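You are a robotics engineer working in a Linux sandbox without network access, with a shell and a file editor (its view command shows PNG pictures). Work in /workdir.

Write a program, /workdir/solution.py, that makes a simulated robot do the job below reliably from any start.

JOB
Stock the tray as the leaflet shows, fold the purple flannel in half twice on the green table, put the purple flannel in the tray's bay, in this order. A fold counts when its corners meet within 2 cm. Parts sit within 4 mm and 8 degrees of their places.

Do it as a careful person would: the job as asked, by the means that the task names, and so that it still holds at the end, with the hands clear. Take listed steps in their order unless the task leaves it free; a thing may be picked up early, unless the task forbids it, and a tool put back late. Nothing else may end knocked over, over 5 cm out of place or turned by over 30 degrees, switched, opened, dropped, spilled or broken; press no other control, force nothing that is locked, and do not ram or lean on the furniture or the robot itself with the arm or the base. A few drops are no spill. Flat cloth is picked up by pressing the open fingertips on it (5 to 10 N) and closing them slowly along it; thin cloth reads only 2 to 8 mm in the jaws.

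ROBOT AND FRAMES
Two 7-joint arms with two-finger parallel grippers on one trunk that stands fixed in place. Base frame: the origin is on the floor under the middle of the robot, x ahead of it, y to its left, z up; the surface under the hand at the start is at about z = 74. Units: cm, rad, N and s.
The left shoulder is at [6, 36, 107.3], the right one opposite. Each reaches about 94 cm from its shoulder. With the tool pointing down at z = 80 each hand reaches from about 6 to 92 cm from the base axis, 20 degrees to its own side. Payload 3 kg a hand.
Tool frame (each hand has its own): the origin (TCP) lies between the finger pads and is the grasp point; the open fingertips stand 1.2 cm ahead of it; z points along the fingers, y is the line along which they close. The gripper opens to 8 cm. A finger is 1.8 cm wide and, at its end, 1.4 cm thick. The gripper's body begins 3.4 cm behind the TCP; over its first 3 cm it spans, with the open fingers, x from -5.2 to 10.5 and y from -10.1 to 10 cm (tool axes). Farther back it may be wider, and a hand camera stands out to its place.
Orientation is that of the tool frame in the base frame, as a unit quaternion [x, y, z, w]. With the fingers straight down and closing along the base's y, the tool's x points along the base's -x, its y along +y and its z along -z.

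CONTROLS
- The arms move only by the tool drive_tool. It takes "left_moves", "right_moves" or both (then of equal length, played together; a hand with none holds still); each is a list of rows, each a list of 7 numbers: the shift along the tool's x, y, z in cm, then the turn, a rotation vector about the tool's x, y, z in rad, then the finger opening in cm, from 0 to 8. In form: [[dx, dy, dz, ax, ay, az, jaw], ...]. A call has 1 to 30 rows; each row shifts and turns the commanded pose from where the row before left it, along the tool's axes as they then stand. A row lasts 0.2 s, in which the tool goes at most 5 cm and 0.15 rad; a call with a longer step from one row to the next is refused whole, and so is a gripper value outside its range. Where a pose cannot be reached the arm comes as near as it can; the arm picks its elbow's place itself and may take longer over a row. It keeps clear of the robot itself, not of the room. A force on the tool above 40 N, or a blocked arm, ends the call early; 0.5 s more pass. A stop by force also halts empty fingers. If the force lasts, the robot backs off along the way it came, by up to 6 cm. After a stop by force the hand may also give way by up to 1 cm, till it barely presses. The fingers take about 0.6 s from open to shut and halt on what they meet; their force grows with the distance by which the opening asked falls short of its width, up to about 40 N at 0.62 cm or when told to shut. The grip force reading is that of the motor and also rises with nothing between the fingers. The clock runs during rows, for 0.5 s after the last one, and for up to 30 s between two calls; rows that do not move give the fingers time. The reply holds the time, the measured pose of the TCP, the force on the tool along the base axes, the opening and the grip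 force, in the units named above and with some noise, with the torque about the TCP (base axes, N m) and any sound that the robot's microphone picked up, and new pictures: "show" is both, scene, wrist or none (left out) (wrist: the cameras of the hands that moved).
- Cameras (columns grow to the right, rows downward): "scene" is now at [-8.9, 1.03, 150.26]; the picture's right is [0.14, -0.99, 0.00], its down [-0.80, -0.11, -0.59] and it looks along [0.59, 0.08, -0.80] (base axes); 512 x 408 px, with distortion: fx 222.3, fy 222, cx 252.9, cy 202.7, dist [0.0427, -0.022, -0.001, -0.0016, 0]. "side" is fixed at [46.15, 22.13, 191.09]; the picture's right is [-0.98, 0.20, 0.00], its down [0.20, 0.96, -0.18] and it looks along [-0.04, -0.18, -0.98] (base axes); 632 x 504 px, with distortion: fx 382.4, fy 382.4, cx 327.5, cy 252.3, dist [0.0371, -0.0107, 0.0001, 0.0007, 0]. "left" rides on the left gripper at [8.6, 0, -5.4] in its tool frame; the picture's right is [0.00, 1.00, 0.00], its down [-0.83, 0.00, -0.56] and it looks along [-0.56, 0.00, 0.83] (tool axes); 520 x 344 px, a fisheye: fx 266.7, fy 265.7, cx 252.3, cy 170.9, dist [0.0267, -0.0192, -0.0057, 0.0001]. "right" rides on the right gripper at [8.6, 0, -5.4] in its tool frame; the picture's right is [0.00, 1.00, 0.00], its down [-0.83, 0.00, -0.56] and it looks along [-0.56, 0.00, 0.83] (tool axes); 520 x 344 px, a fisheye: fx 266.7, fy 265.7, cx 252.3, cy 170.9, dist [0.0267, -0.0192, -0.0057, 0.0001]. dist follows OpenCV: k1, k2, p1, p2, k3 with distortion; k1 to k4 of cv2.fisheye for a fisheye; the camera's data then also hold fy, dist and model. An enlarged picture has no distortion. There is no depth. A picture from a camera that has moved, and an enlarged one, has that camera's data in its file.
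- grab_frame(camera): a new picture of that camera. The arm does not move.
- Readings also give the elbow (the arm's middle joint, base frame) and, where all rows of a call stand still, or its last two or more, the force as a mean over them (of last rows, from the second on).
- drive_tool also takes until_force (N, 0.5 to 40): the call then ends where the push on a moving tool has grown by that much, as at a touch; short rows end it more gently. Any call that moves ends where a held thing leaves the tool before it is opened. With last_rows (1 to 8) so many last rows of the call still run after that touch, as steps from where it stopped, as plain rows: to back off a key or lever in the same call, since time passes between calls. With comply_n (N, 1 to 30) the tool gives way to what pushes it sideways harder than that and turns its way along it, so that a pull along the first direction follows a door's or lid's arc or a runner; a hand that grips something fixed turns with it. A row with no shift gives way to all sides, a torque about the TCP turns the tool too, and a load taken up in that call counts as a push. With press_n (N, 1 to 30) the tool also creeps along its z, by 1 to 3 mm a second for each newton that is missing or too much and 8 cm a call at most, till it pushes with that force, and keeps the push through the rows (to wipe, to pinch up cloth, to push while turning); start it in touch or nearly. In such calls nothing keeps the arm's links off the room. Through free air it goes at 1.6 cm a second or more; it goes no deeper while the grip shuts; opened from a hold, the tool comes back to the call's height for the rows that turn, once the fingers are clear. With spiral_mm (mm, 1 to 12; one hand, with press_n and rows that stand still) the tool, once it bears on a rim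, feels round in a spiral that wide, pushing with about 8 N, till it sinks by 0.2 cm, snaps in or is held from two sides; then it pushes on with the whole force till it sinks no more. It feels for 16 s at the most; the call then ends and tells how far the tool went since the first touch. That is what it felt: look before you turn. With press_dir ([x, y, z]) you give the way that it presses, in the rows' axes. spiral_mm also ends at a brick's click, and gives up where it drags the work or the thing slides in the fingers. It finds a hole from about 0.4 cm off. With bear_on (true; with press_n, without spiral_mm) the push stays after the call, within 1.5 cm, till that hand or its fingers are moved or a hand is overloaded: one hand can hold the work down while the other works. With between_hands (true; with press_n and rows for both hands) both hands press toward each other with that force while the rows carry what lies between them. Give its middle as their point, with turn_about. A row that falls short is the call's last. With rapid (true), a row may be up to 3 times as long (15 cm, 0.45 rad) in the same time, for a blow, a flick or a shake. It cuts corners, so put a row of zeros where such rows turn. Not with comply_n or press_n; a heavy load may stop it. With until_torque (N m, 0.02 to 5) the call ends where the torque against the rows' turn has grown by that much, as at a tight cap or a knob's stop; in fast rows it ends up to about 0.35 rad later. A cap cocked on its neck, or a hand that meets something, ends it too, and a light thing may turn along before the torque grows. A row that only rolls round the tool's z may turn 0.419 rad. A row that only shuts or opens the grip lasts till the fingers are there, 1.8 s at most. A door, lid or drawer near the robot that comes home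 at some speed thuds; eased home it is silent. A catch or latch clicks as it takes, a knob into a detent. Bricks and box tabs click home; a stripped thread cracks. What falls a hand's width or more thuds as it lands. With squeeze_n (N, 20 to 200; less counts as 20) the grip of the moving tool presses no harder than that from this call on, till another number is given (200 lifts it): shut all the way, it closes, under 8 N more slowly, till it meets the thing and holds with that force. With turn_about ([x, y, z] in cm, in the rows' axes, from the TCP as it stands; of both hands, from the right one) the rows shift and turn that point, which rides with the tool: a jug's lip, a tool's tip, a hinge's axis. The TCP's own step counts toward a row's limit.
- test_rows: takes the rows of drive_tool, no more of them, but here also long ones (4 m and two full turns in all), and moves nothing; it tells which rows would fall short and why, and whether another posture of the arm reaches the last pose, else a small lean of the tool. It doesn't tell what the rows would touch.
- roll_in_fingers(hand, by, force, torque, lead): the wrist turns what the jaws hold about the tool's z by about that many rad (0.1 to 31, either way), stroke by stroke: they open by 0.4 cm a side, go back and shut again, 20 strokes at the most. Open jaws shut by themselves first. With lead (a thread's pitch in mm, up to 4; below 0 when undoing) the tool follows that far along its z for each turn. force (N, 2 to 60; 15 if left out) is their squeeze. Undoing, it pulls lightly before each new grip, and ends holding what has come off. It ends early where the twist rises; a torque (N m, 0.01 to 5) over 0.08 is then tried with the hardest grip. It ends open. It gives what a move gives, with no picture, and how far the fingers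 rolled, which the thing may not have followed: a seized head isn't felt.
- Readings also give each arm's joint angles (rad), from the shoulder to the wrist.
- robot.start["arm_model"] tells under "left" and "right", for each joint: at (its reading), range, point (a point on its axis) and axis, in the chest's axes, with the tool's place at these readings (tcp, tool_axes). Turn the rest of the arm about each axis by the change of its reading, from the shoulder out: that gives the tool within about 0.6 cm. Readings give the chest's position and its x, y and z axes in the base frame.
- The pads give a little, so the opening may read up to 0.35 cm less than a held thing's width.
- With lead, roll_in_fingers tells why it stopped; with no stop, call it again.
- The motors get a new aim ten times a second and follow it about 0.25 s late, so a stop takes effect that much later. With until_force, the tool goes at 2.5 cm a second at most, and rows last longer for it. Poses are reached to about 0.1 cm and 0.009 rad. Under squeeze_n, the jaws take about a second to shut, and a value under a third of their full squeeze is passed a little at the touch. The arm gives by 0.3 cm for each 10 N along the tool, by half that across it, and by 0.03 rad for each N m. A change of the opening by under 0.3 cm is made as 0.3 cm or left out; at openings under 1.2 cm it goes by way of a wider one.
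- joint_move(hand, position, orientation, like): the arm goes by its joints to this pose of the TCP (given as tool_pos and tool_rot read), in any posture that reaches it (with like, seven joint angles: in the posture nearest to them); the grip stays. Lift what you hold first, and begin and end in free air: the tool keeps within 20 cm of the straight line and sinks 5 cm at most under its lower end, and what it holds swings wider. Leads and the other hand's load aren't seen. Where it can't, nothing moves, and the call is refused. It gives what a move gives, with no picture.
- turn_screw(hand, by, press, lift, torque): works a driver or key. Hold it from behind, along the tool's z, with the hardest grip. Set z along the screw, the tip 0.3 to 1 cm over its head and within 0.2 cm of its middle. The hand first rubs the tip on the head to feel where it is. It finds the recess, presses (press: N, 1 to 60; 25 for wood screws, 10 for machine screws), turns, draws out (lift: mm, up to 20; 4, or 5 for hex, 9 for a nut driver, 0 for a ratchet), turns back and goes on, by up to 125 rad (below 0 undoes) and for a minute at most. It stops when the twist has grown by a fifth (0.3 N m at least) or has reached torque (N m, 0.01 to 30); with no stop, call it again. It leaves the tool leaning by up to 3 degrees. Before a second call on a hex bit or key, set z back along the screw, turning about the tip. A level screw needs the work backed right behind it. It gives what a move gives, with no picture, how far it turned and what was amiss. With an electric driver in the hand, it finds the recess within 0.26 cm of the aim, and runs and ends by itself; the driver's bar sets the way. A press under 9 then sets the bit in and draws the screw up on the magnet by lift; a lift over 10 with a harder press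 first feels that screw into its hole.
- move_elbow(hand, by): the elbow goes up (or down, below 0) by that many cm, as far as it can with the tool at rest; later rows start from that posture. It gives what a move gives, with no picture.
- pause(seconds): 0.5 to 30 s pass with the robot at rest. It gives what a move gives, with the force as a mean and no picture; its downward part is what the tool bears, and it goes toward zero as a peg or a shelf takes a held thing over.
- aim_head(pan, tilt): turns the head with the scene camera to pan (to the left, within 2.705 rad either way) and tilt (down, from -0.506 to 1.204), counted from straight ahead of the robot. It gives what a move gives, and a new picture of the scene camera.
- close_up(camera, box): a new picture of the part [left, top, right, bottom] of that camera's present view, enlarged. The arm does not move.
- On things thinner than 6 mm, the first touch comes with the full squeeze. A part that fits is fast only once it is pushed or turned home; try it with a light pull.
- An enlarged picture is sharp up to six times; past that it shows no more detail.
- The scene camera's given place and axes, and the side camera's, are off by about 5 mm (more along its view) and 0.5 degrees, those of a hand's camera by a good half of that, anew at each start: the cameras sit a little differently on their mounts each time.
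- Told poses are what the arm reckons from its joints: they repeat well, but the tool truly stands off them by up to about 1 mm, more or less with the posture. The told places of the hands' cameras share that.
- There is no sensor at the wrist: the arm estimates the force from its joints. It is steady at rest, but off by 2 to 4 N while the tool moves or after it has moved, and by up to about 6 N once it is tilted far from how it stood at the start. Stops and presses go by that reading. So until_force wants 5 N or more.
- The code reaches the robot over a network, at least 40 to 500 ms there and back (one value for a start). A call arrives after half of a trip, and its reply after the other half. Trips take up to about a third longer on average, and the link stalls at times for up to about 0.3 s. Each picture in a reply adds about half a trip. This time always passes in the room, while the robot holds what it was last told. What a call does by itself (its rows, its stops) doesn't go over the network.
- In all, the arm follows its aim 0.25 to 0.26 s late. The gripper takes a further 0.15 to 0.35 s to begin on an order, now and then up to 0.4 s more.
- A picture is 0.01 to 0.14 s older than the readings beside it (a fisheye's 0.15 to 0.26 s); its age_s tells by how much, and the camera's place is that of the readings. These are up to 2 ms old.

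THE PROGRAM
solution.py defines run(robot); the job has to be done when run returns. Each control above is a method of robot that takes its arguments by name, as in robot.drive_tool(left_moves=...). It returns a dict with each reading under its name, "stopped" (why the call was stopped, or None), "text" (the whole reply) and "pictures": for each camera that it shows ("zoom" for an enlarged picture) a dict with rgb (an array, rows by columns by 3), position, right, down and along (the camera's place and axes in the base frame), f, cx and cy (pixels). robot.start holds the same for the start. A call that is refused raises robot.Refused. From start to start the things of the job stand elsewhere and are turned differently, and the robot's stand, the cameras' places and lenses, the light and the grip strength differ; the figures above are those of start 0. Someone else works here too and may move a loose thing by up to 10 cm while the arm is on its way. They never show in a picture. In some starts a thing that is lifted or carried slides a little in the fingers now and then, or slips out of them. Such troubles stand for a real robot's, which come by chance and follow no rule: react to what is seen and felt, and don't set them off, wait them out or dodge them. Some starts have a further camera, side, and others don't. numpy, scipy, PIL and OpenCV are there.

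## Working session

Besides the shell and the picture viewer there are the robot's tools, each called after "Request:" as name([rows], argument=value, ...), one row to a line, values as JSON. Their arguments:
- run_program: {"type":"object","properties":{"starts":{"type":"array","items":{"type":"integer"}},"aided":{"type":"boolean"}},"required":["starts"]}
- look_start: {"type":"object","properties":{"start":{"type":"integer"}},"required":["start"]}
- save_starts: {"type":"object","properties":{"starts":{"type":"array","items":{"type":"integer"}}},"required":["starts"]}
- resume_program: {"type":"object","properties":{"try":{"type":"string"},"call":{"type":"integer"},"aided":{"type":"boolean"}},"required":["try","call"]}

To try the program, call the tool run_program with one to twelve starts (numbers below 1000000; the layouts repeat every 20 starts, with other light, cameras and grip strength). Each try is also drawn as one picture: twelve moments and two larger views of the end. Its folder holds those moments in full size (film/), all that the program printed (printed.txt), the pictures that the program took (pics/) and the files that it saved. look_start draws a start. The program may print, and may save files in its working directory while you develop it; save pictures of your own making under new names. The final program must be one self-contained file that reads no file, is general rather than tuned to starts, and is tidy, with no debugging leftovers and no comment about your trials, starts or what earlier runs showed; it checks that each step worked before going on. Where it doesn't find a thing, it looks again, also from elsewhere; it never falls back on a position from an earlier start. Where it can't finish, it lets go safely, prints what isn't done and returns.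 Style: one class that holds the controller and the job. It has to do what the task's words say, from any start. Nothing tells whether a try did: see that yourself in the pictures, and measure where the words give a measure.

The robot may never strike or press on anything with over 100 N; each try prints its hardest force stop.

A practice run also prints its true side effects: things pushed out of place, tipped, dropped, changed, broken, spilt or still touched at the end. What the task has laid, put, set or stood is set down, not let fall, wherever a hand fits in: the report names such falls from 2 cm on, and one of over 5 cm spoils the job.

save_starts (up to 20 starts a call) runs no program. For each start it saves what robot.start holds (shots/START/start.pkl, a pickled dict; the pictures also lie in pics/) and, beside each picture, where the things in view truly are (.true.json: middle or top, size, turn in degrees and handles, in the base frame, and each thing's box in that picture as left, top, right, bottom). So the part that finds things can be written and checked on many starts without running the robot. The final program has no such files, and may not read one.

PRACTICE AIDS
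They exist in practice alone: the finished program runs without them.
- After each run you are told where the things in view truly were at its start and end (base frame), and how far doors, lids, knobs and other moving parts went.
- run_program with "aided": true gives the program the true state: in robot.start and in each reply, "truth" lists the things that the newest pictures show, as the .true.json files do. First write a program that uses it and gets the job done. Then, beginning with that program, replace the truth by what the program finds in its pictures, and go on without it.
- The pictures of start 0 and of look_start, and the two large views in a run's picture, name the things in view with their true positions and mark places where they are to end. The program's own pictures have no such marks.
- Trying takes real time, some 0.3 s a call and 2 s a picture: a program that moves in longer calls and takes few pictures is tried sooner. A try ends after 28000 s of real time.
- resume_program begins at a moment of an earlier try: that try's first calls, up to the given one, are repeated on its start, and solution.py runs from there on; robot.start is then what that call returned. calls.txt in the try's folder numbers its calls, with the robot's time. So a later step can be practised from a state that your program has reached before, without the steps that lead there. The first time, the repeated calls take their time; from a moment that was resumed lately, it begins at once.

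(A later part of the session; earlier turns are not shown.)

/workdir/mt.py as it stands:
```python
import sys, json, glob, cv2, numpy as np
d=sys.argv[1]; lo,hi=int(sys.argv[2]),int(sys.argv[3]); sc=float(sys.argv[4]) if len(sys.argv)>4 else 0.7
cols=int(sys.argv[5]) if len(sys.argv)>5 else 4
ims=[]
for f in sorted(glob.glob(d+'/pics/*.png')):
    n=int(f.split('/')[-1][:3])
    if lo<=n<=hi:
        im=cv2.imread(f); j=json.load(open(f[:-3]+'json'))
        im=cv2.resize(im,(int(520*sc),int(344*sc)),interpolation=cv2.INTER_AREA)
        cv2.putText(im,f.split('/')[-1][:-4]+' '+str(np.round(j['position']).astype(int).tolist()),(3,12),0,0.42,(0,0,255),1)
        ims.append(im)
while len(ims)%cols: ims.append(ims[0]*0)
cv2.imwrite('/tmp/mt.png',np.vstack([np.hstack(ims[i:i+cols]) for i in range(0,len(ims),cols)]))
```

View /tmp/mt_233.png

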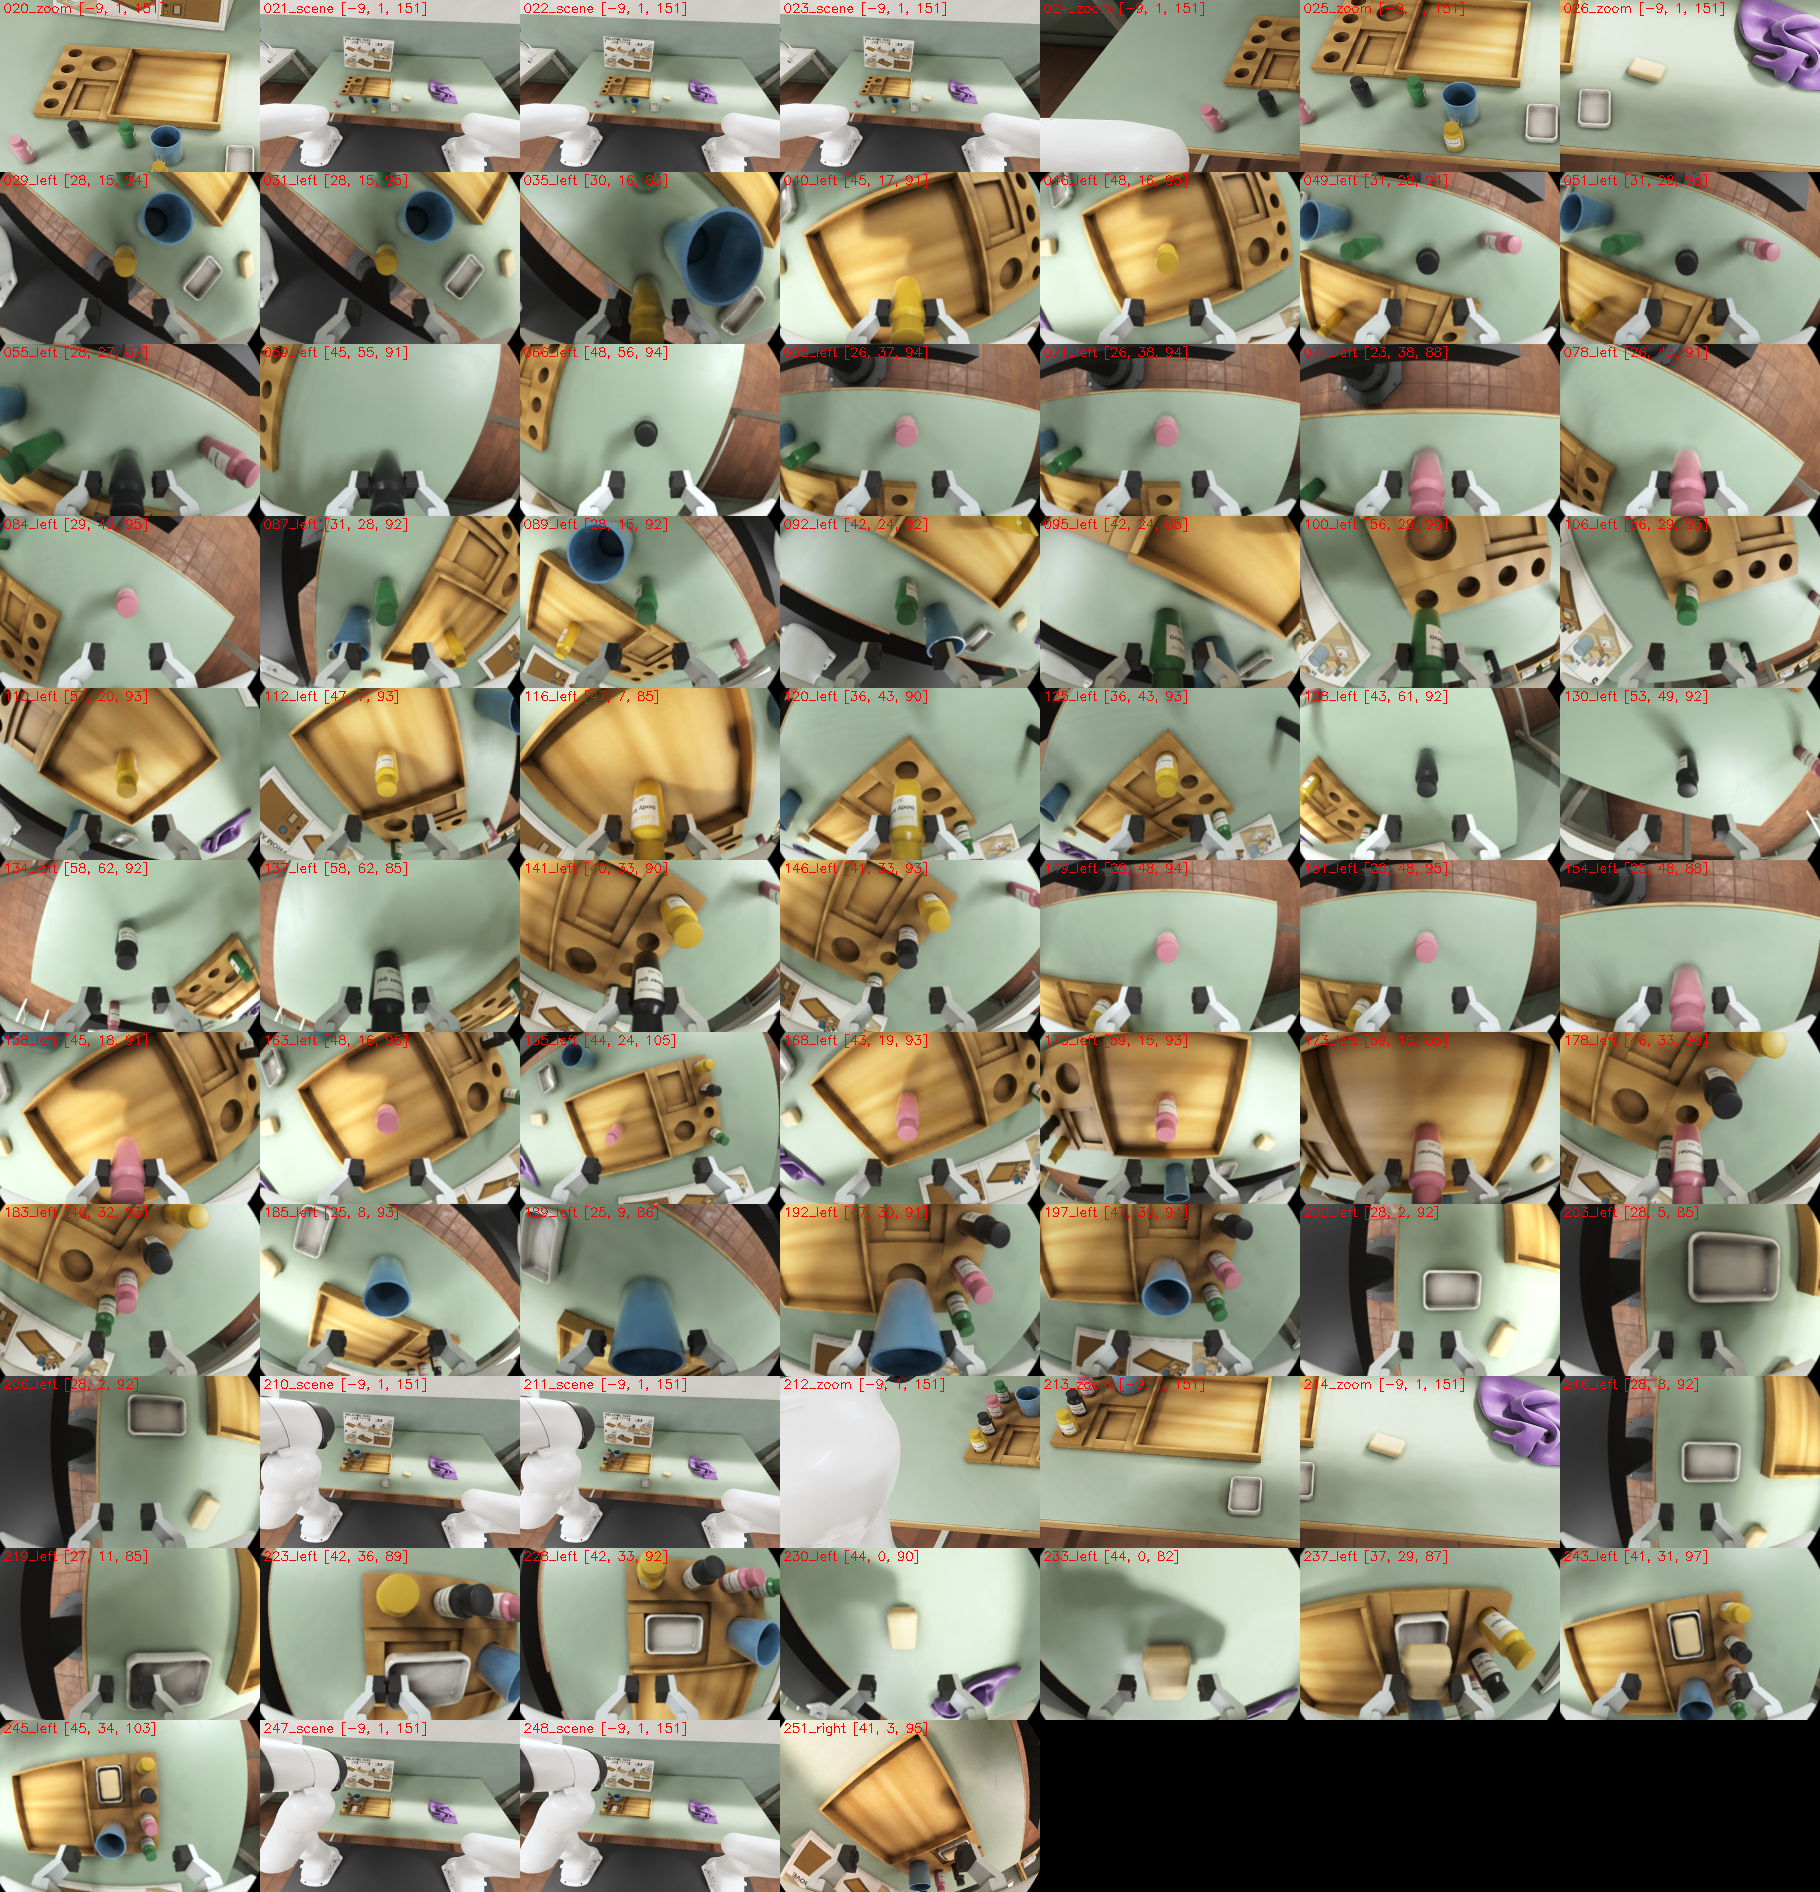

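View /tmp/mt_236.png

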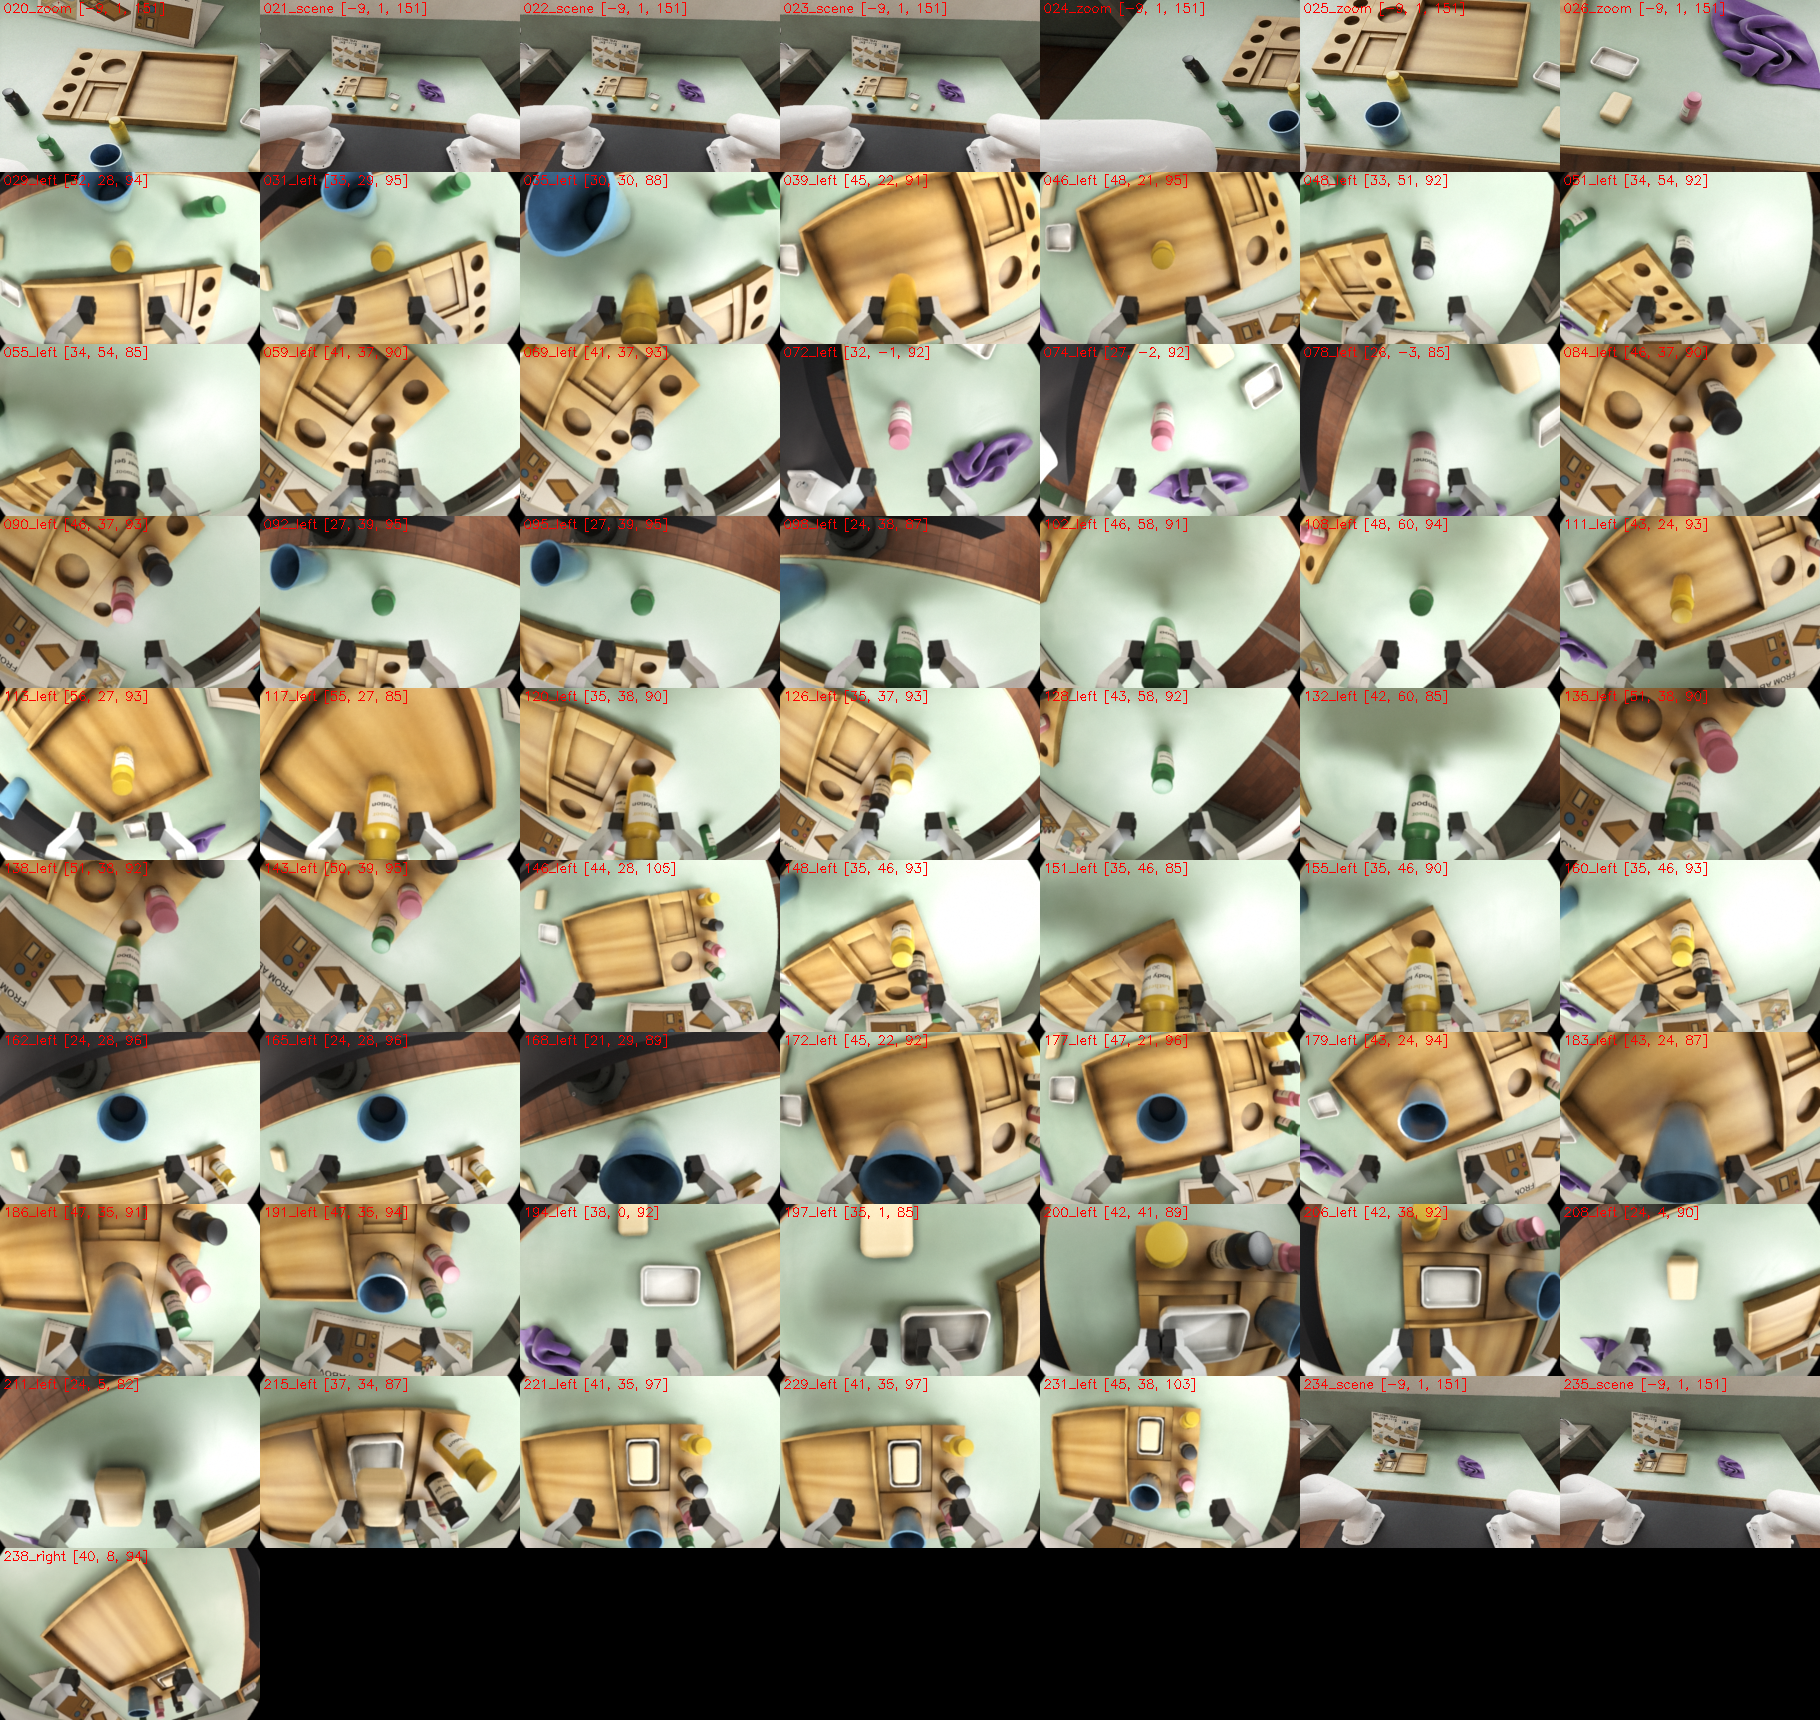

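View /tmp/mt_238.png

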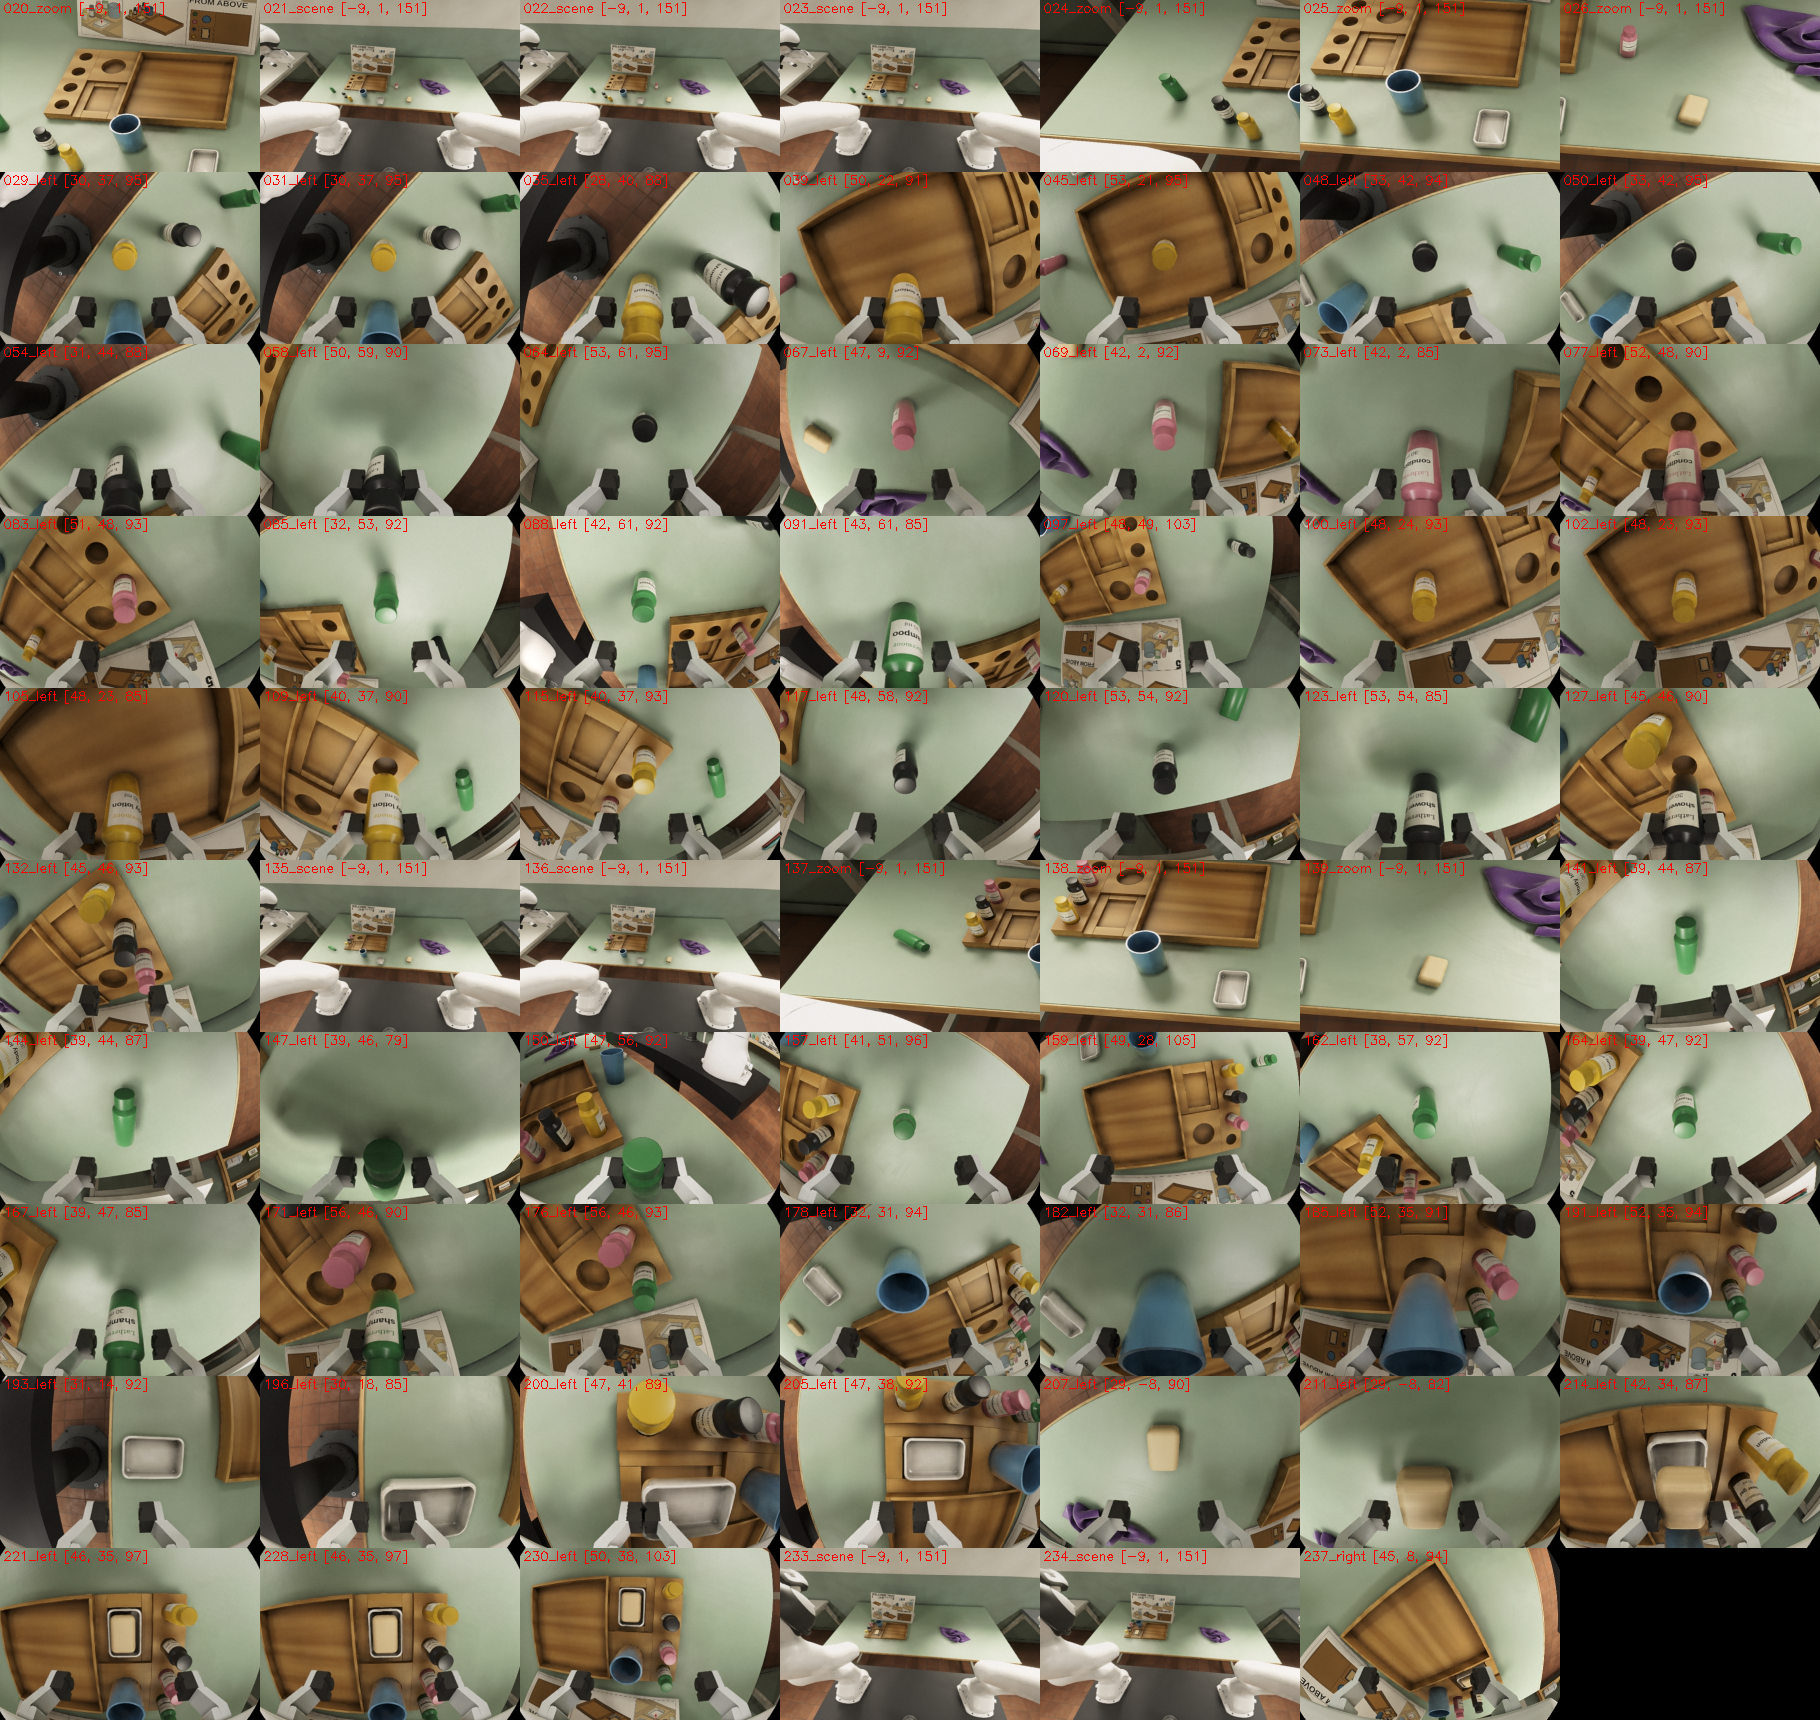

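```bash
cd /workdir && for k in 232 234 235 237 239 240 241; do hi=$(ls runs/050_start$k/pics/*_right.png | sed 's#.*/##' | cut -c1-3 | awk '$1+0>30{print $1+0; exit}'); echo $k $hi; python3 mt.py runs/050_start$k 27 $hi 0.36 10; cp /tmp/mt.png /tmp/mt_$k.png; done
python3 - <<'E'
import cv2, numpy as np
for name,ks in (('a',(232,234)),('b',(235,237)),('c',(239,240,241))):
    ims=[]
    for k in ks:
        im=cv2.imread(f'/tmp/mt_{k}.png'); bar=np.full((22,im.shape[1],3),255,np.uint8); cv2.putText(bar,str(k),(5,17),0,0.7,(0,0,0),2); ims+=[bar,im]
    out=np.vstack(ims); print(out.shape); cv2.imwrite(f'/tmp/mt_{name}.png',out)
E
```

```text
232 183
234 166
235 173
237 164
239 177
240 196
241 183
(1028, 1870, 3)
(1028, 1870, 3)
(1911, 1870, 3)
```

View /tmp/mt_a.png

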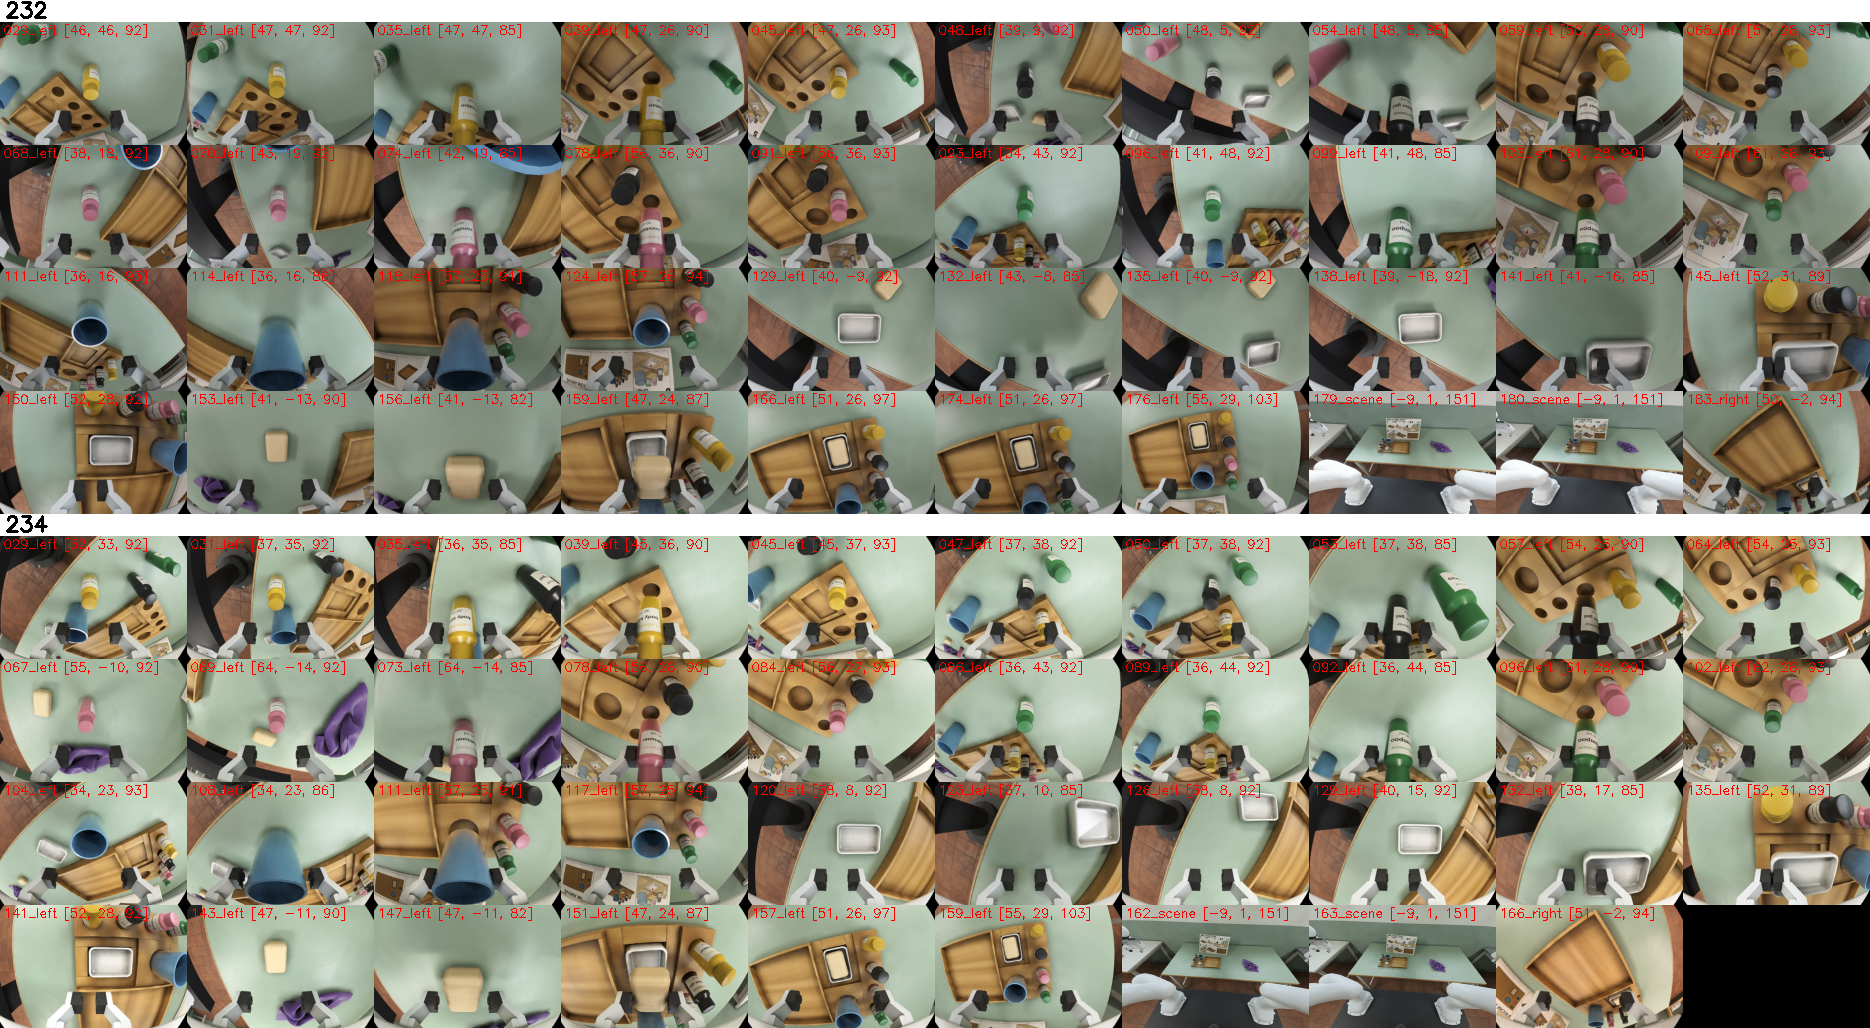

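View /tmp/mt_b.png

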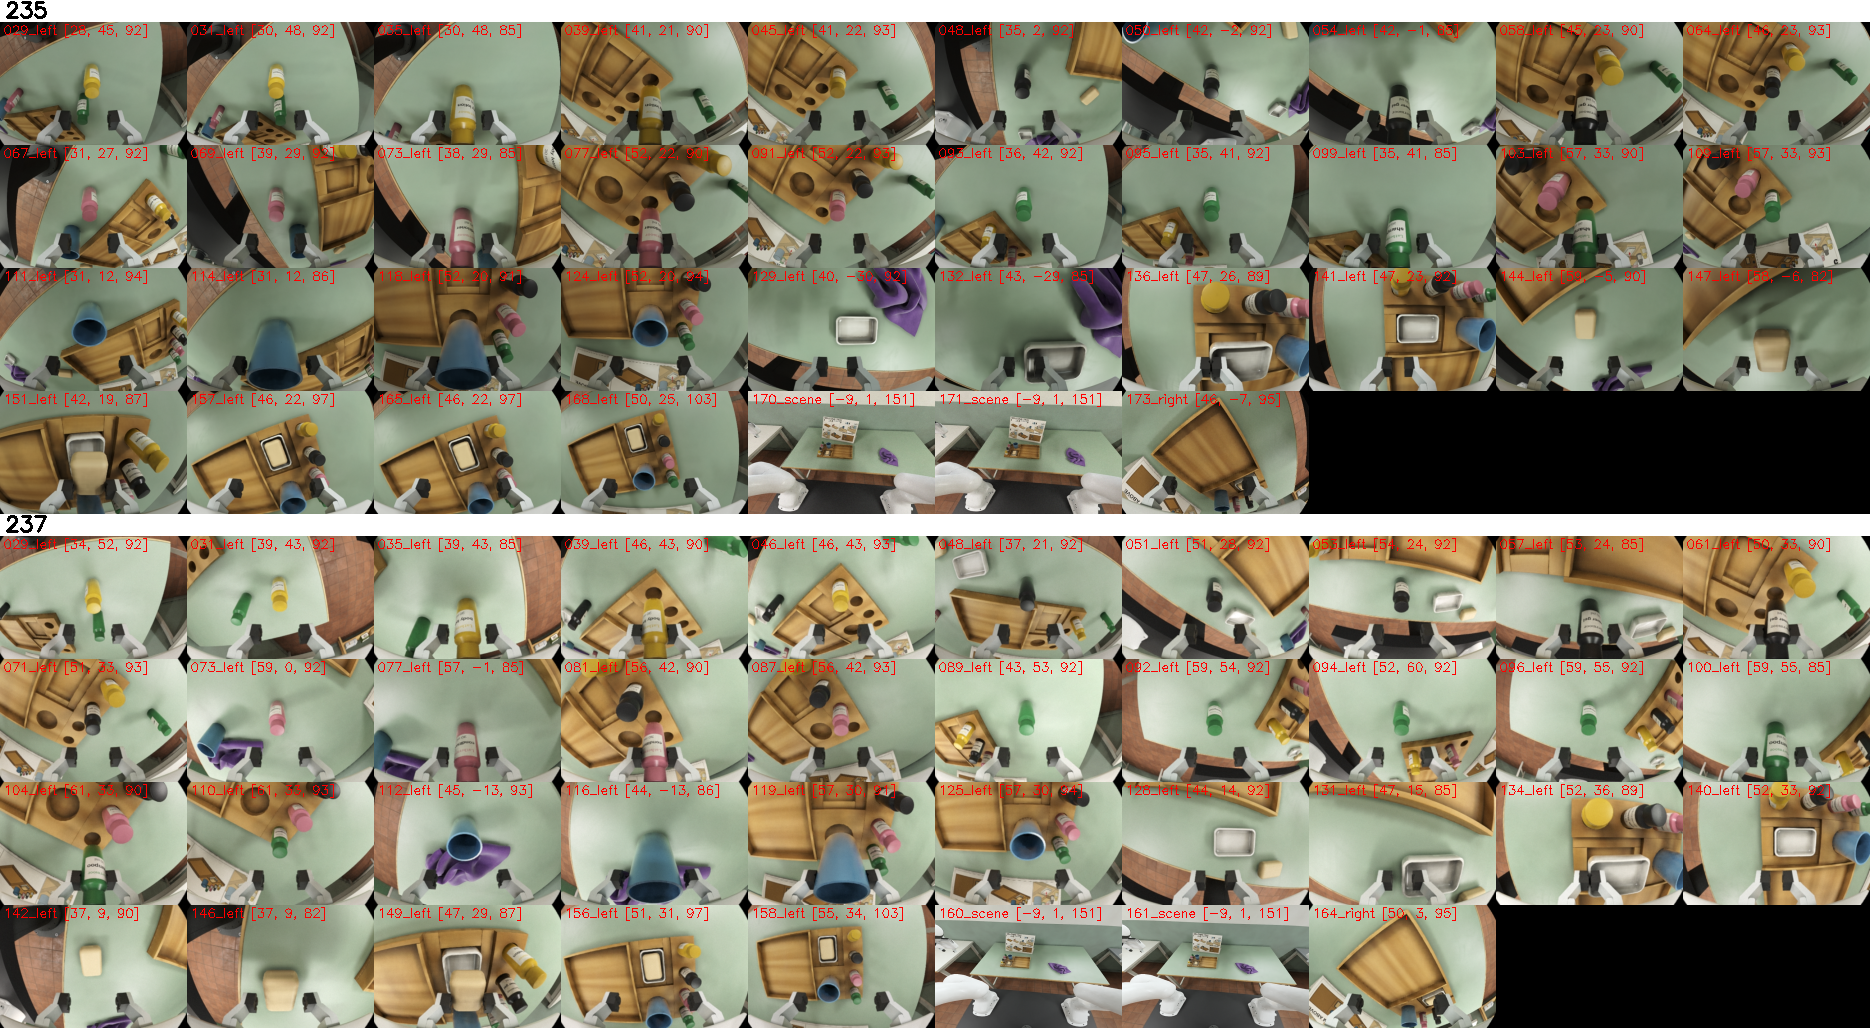

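View /tmp/mt_c.png

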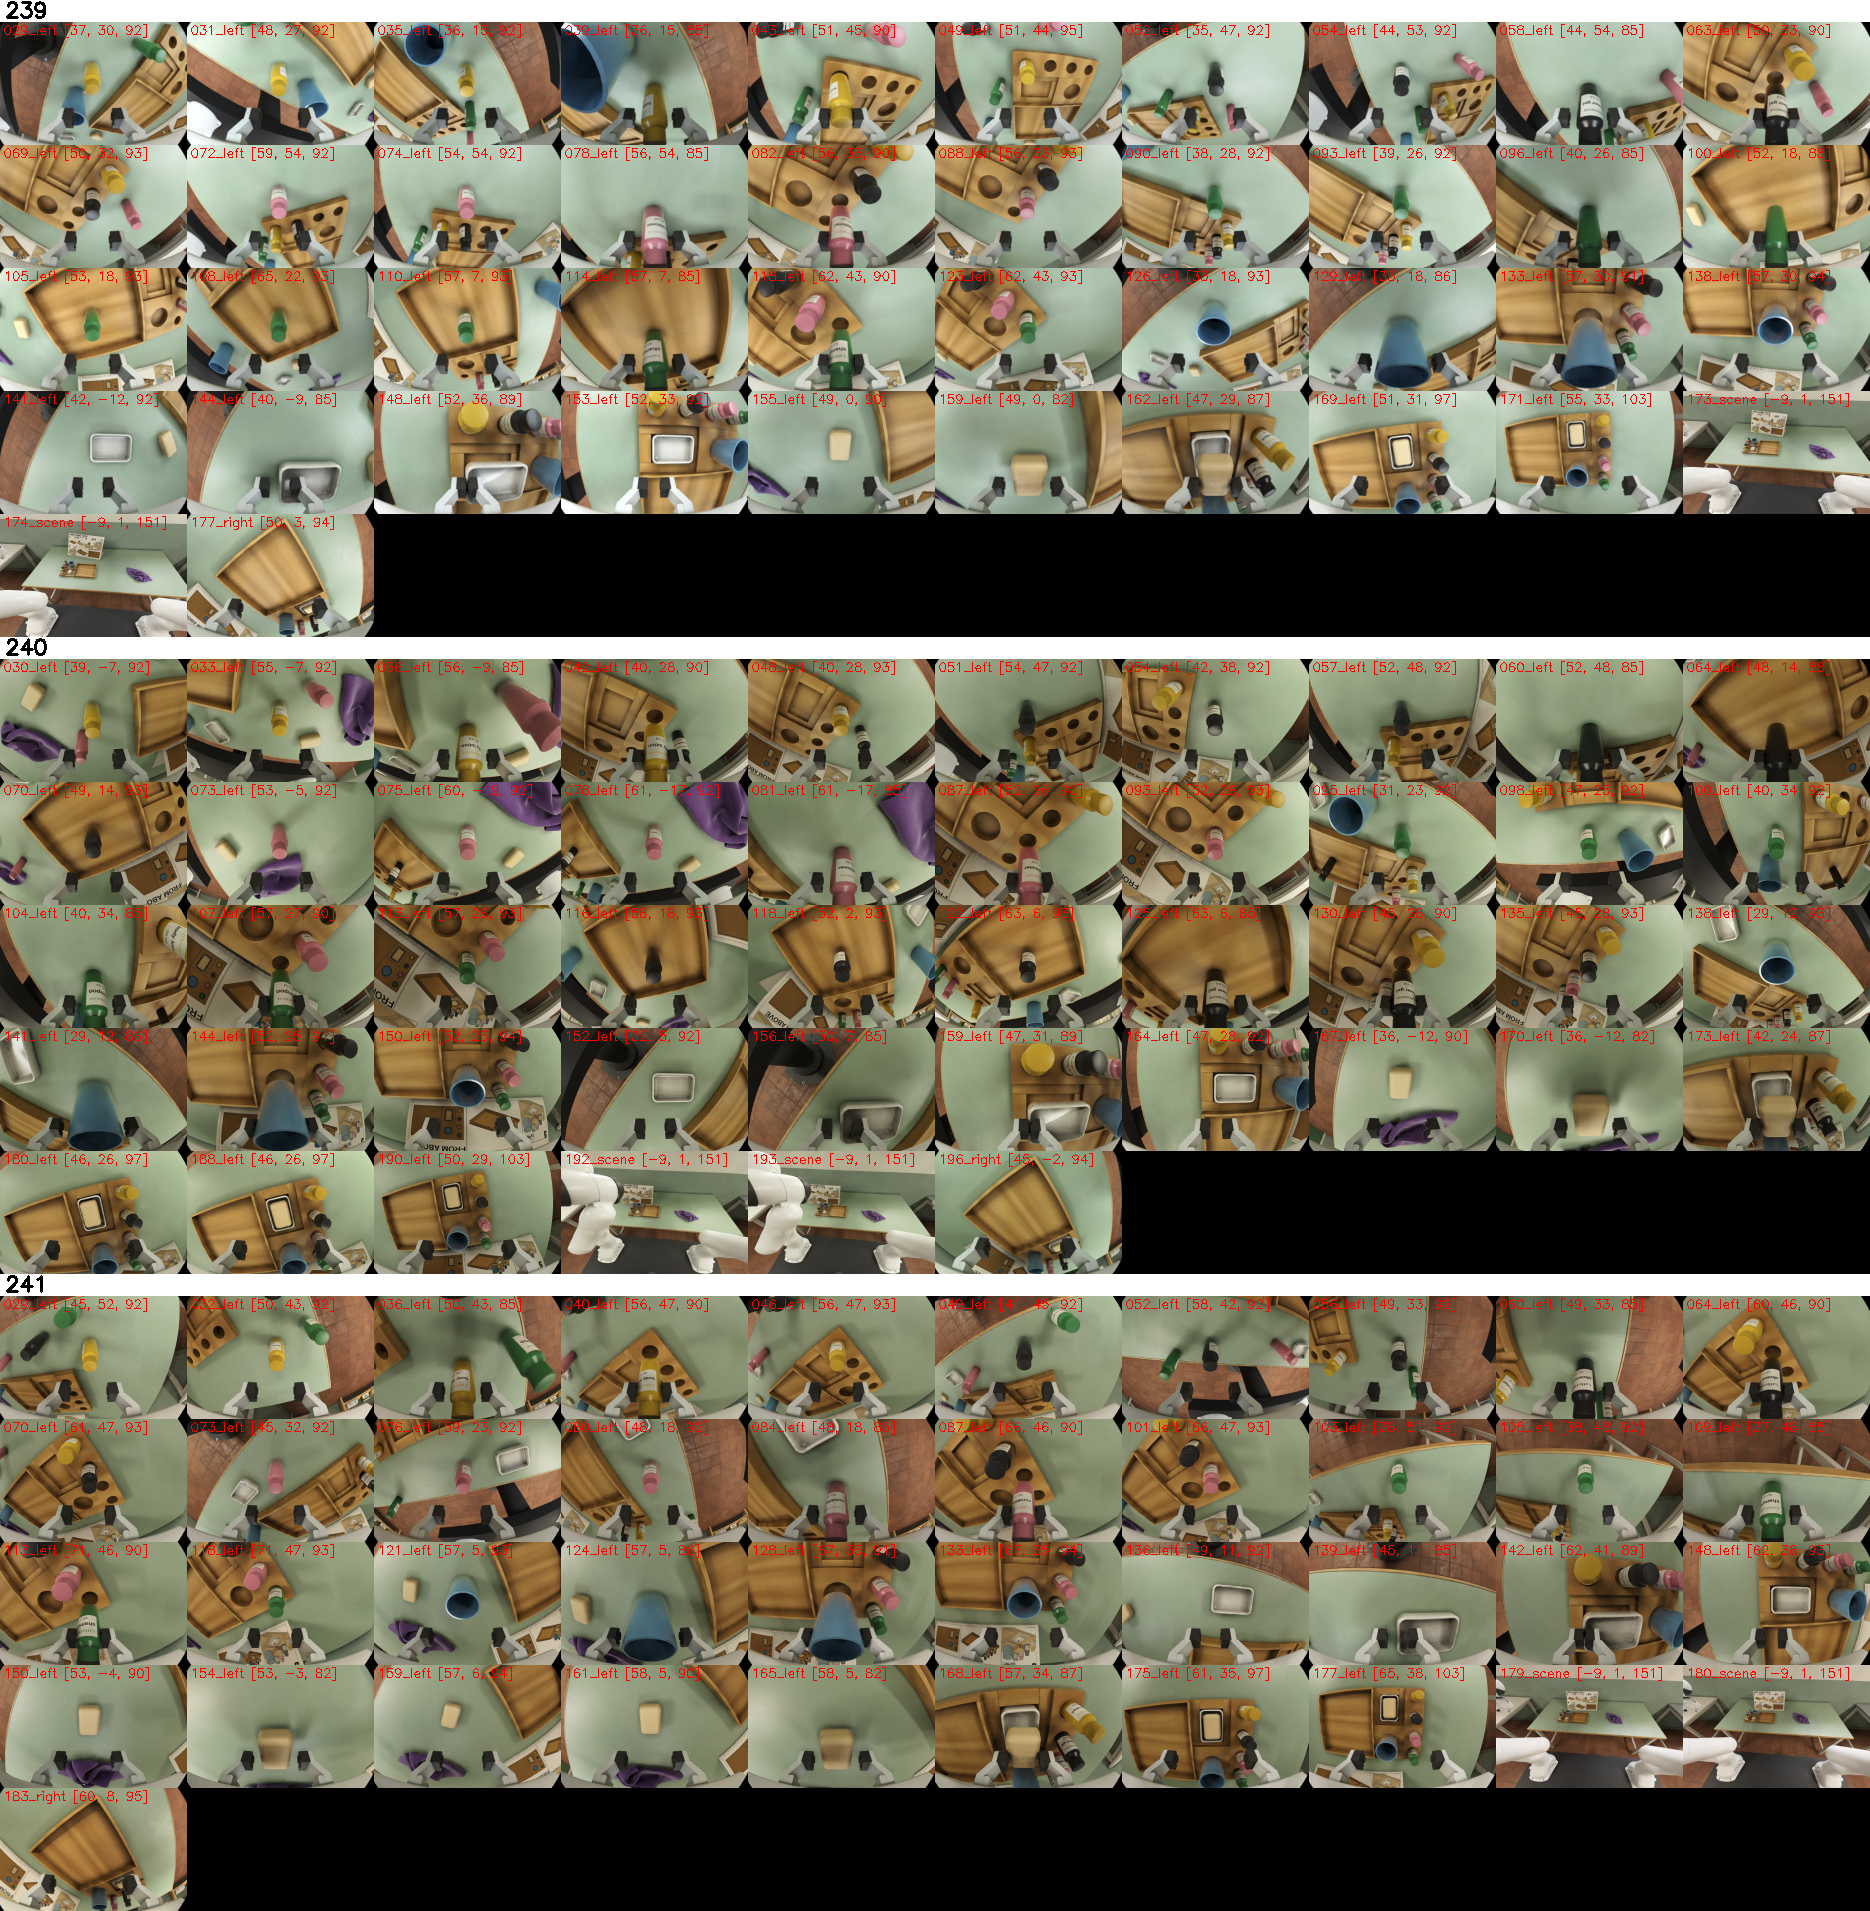

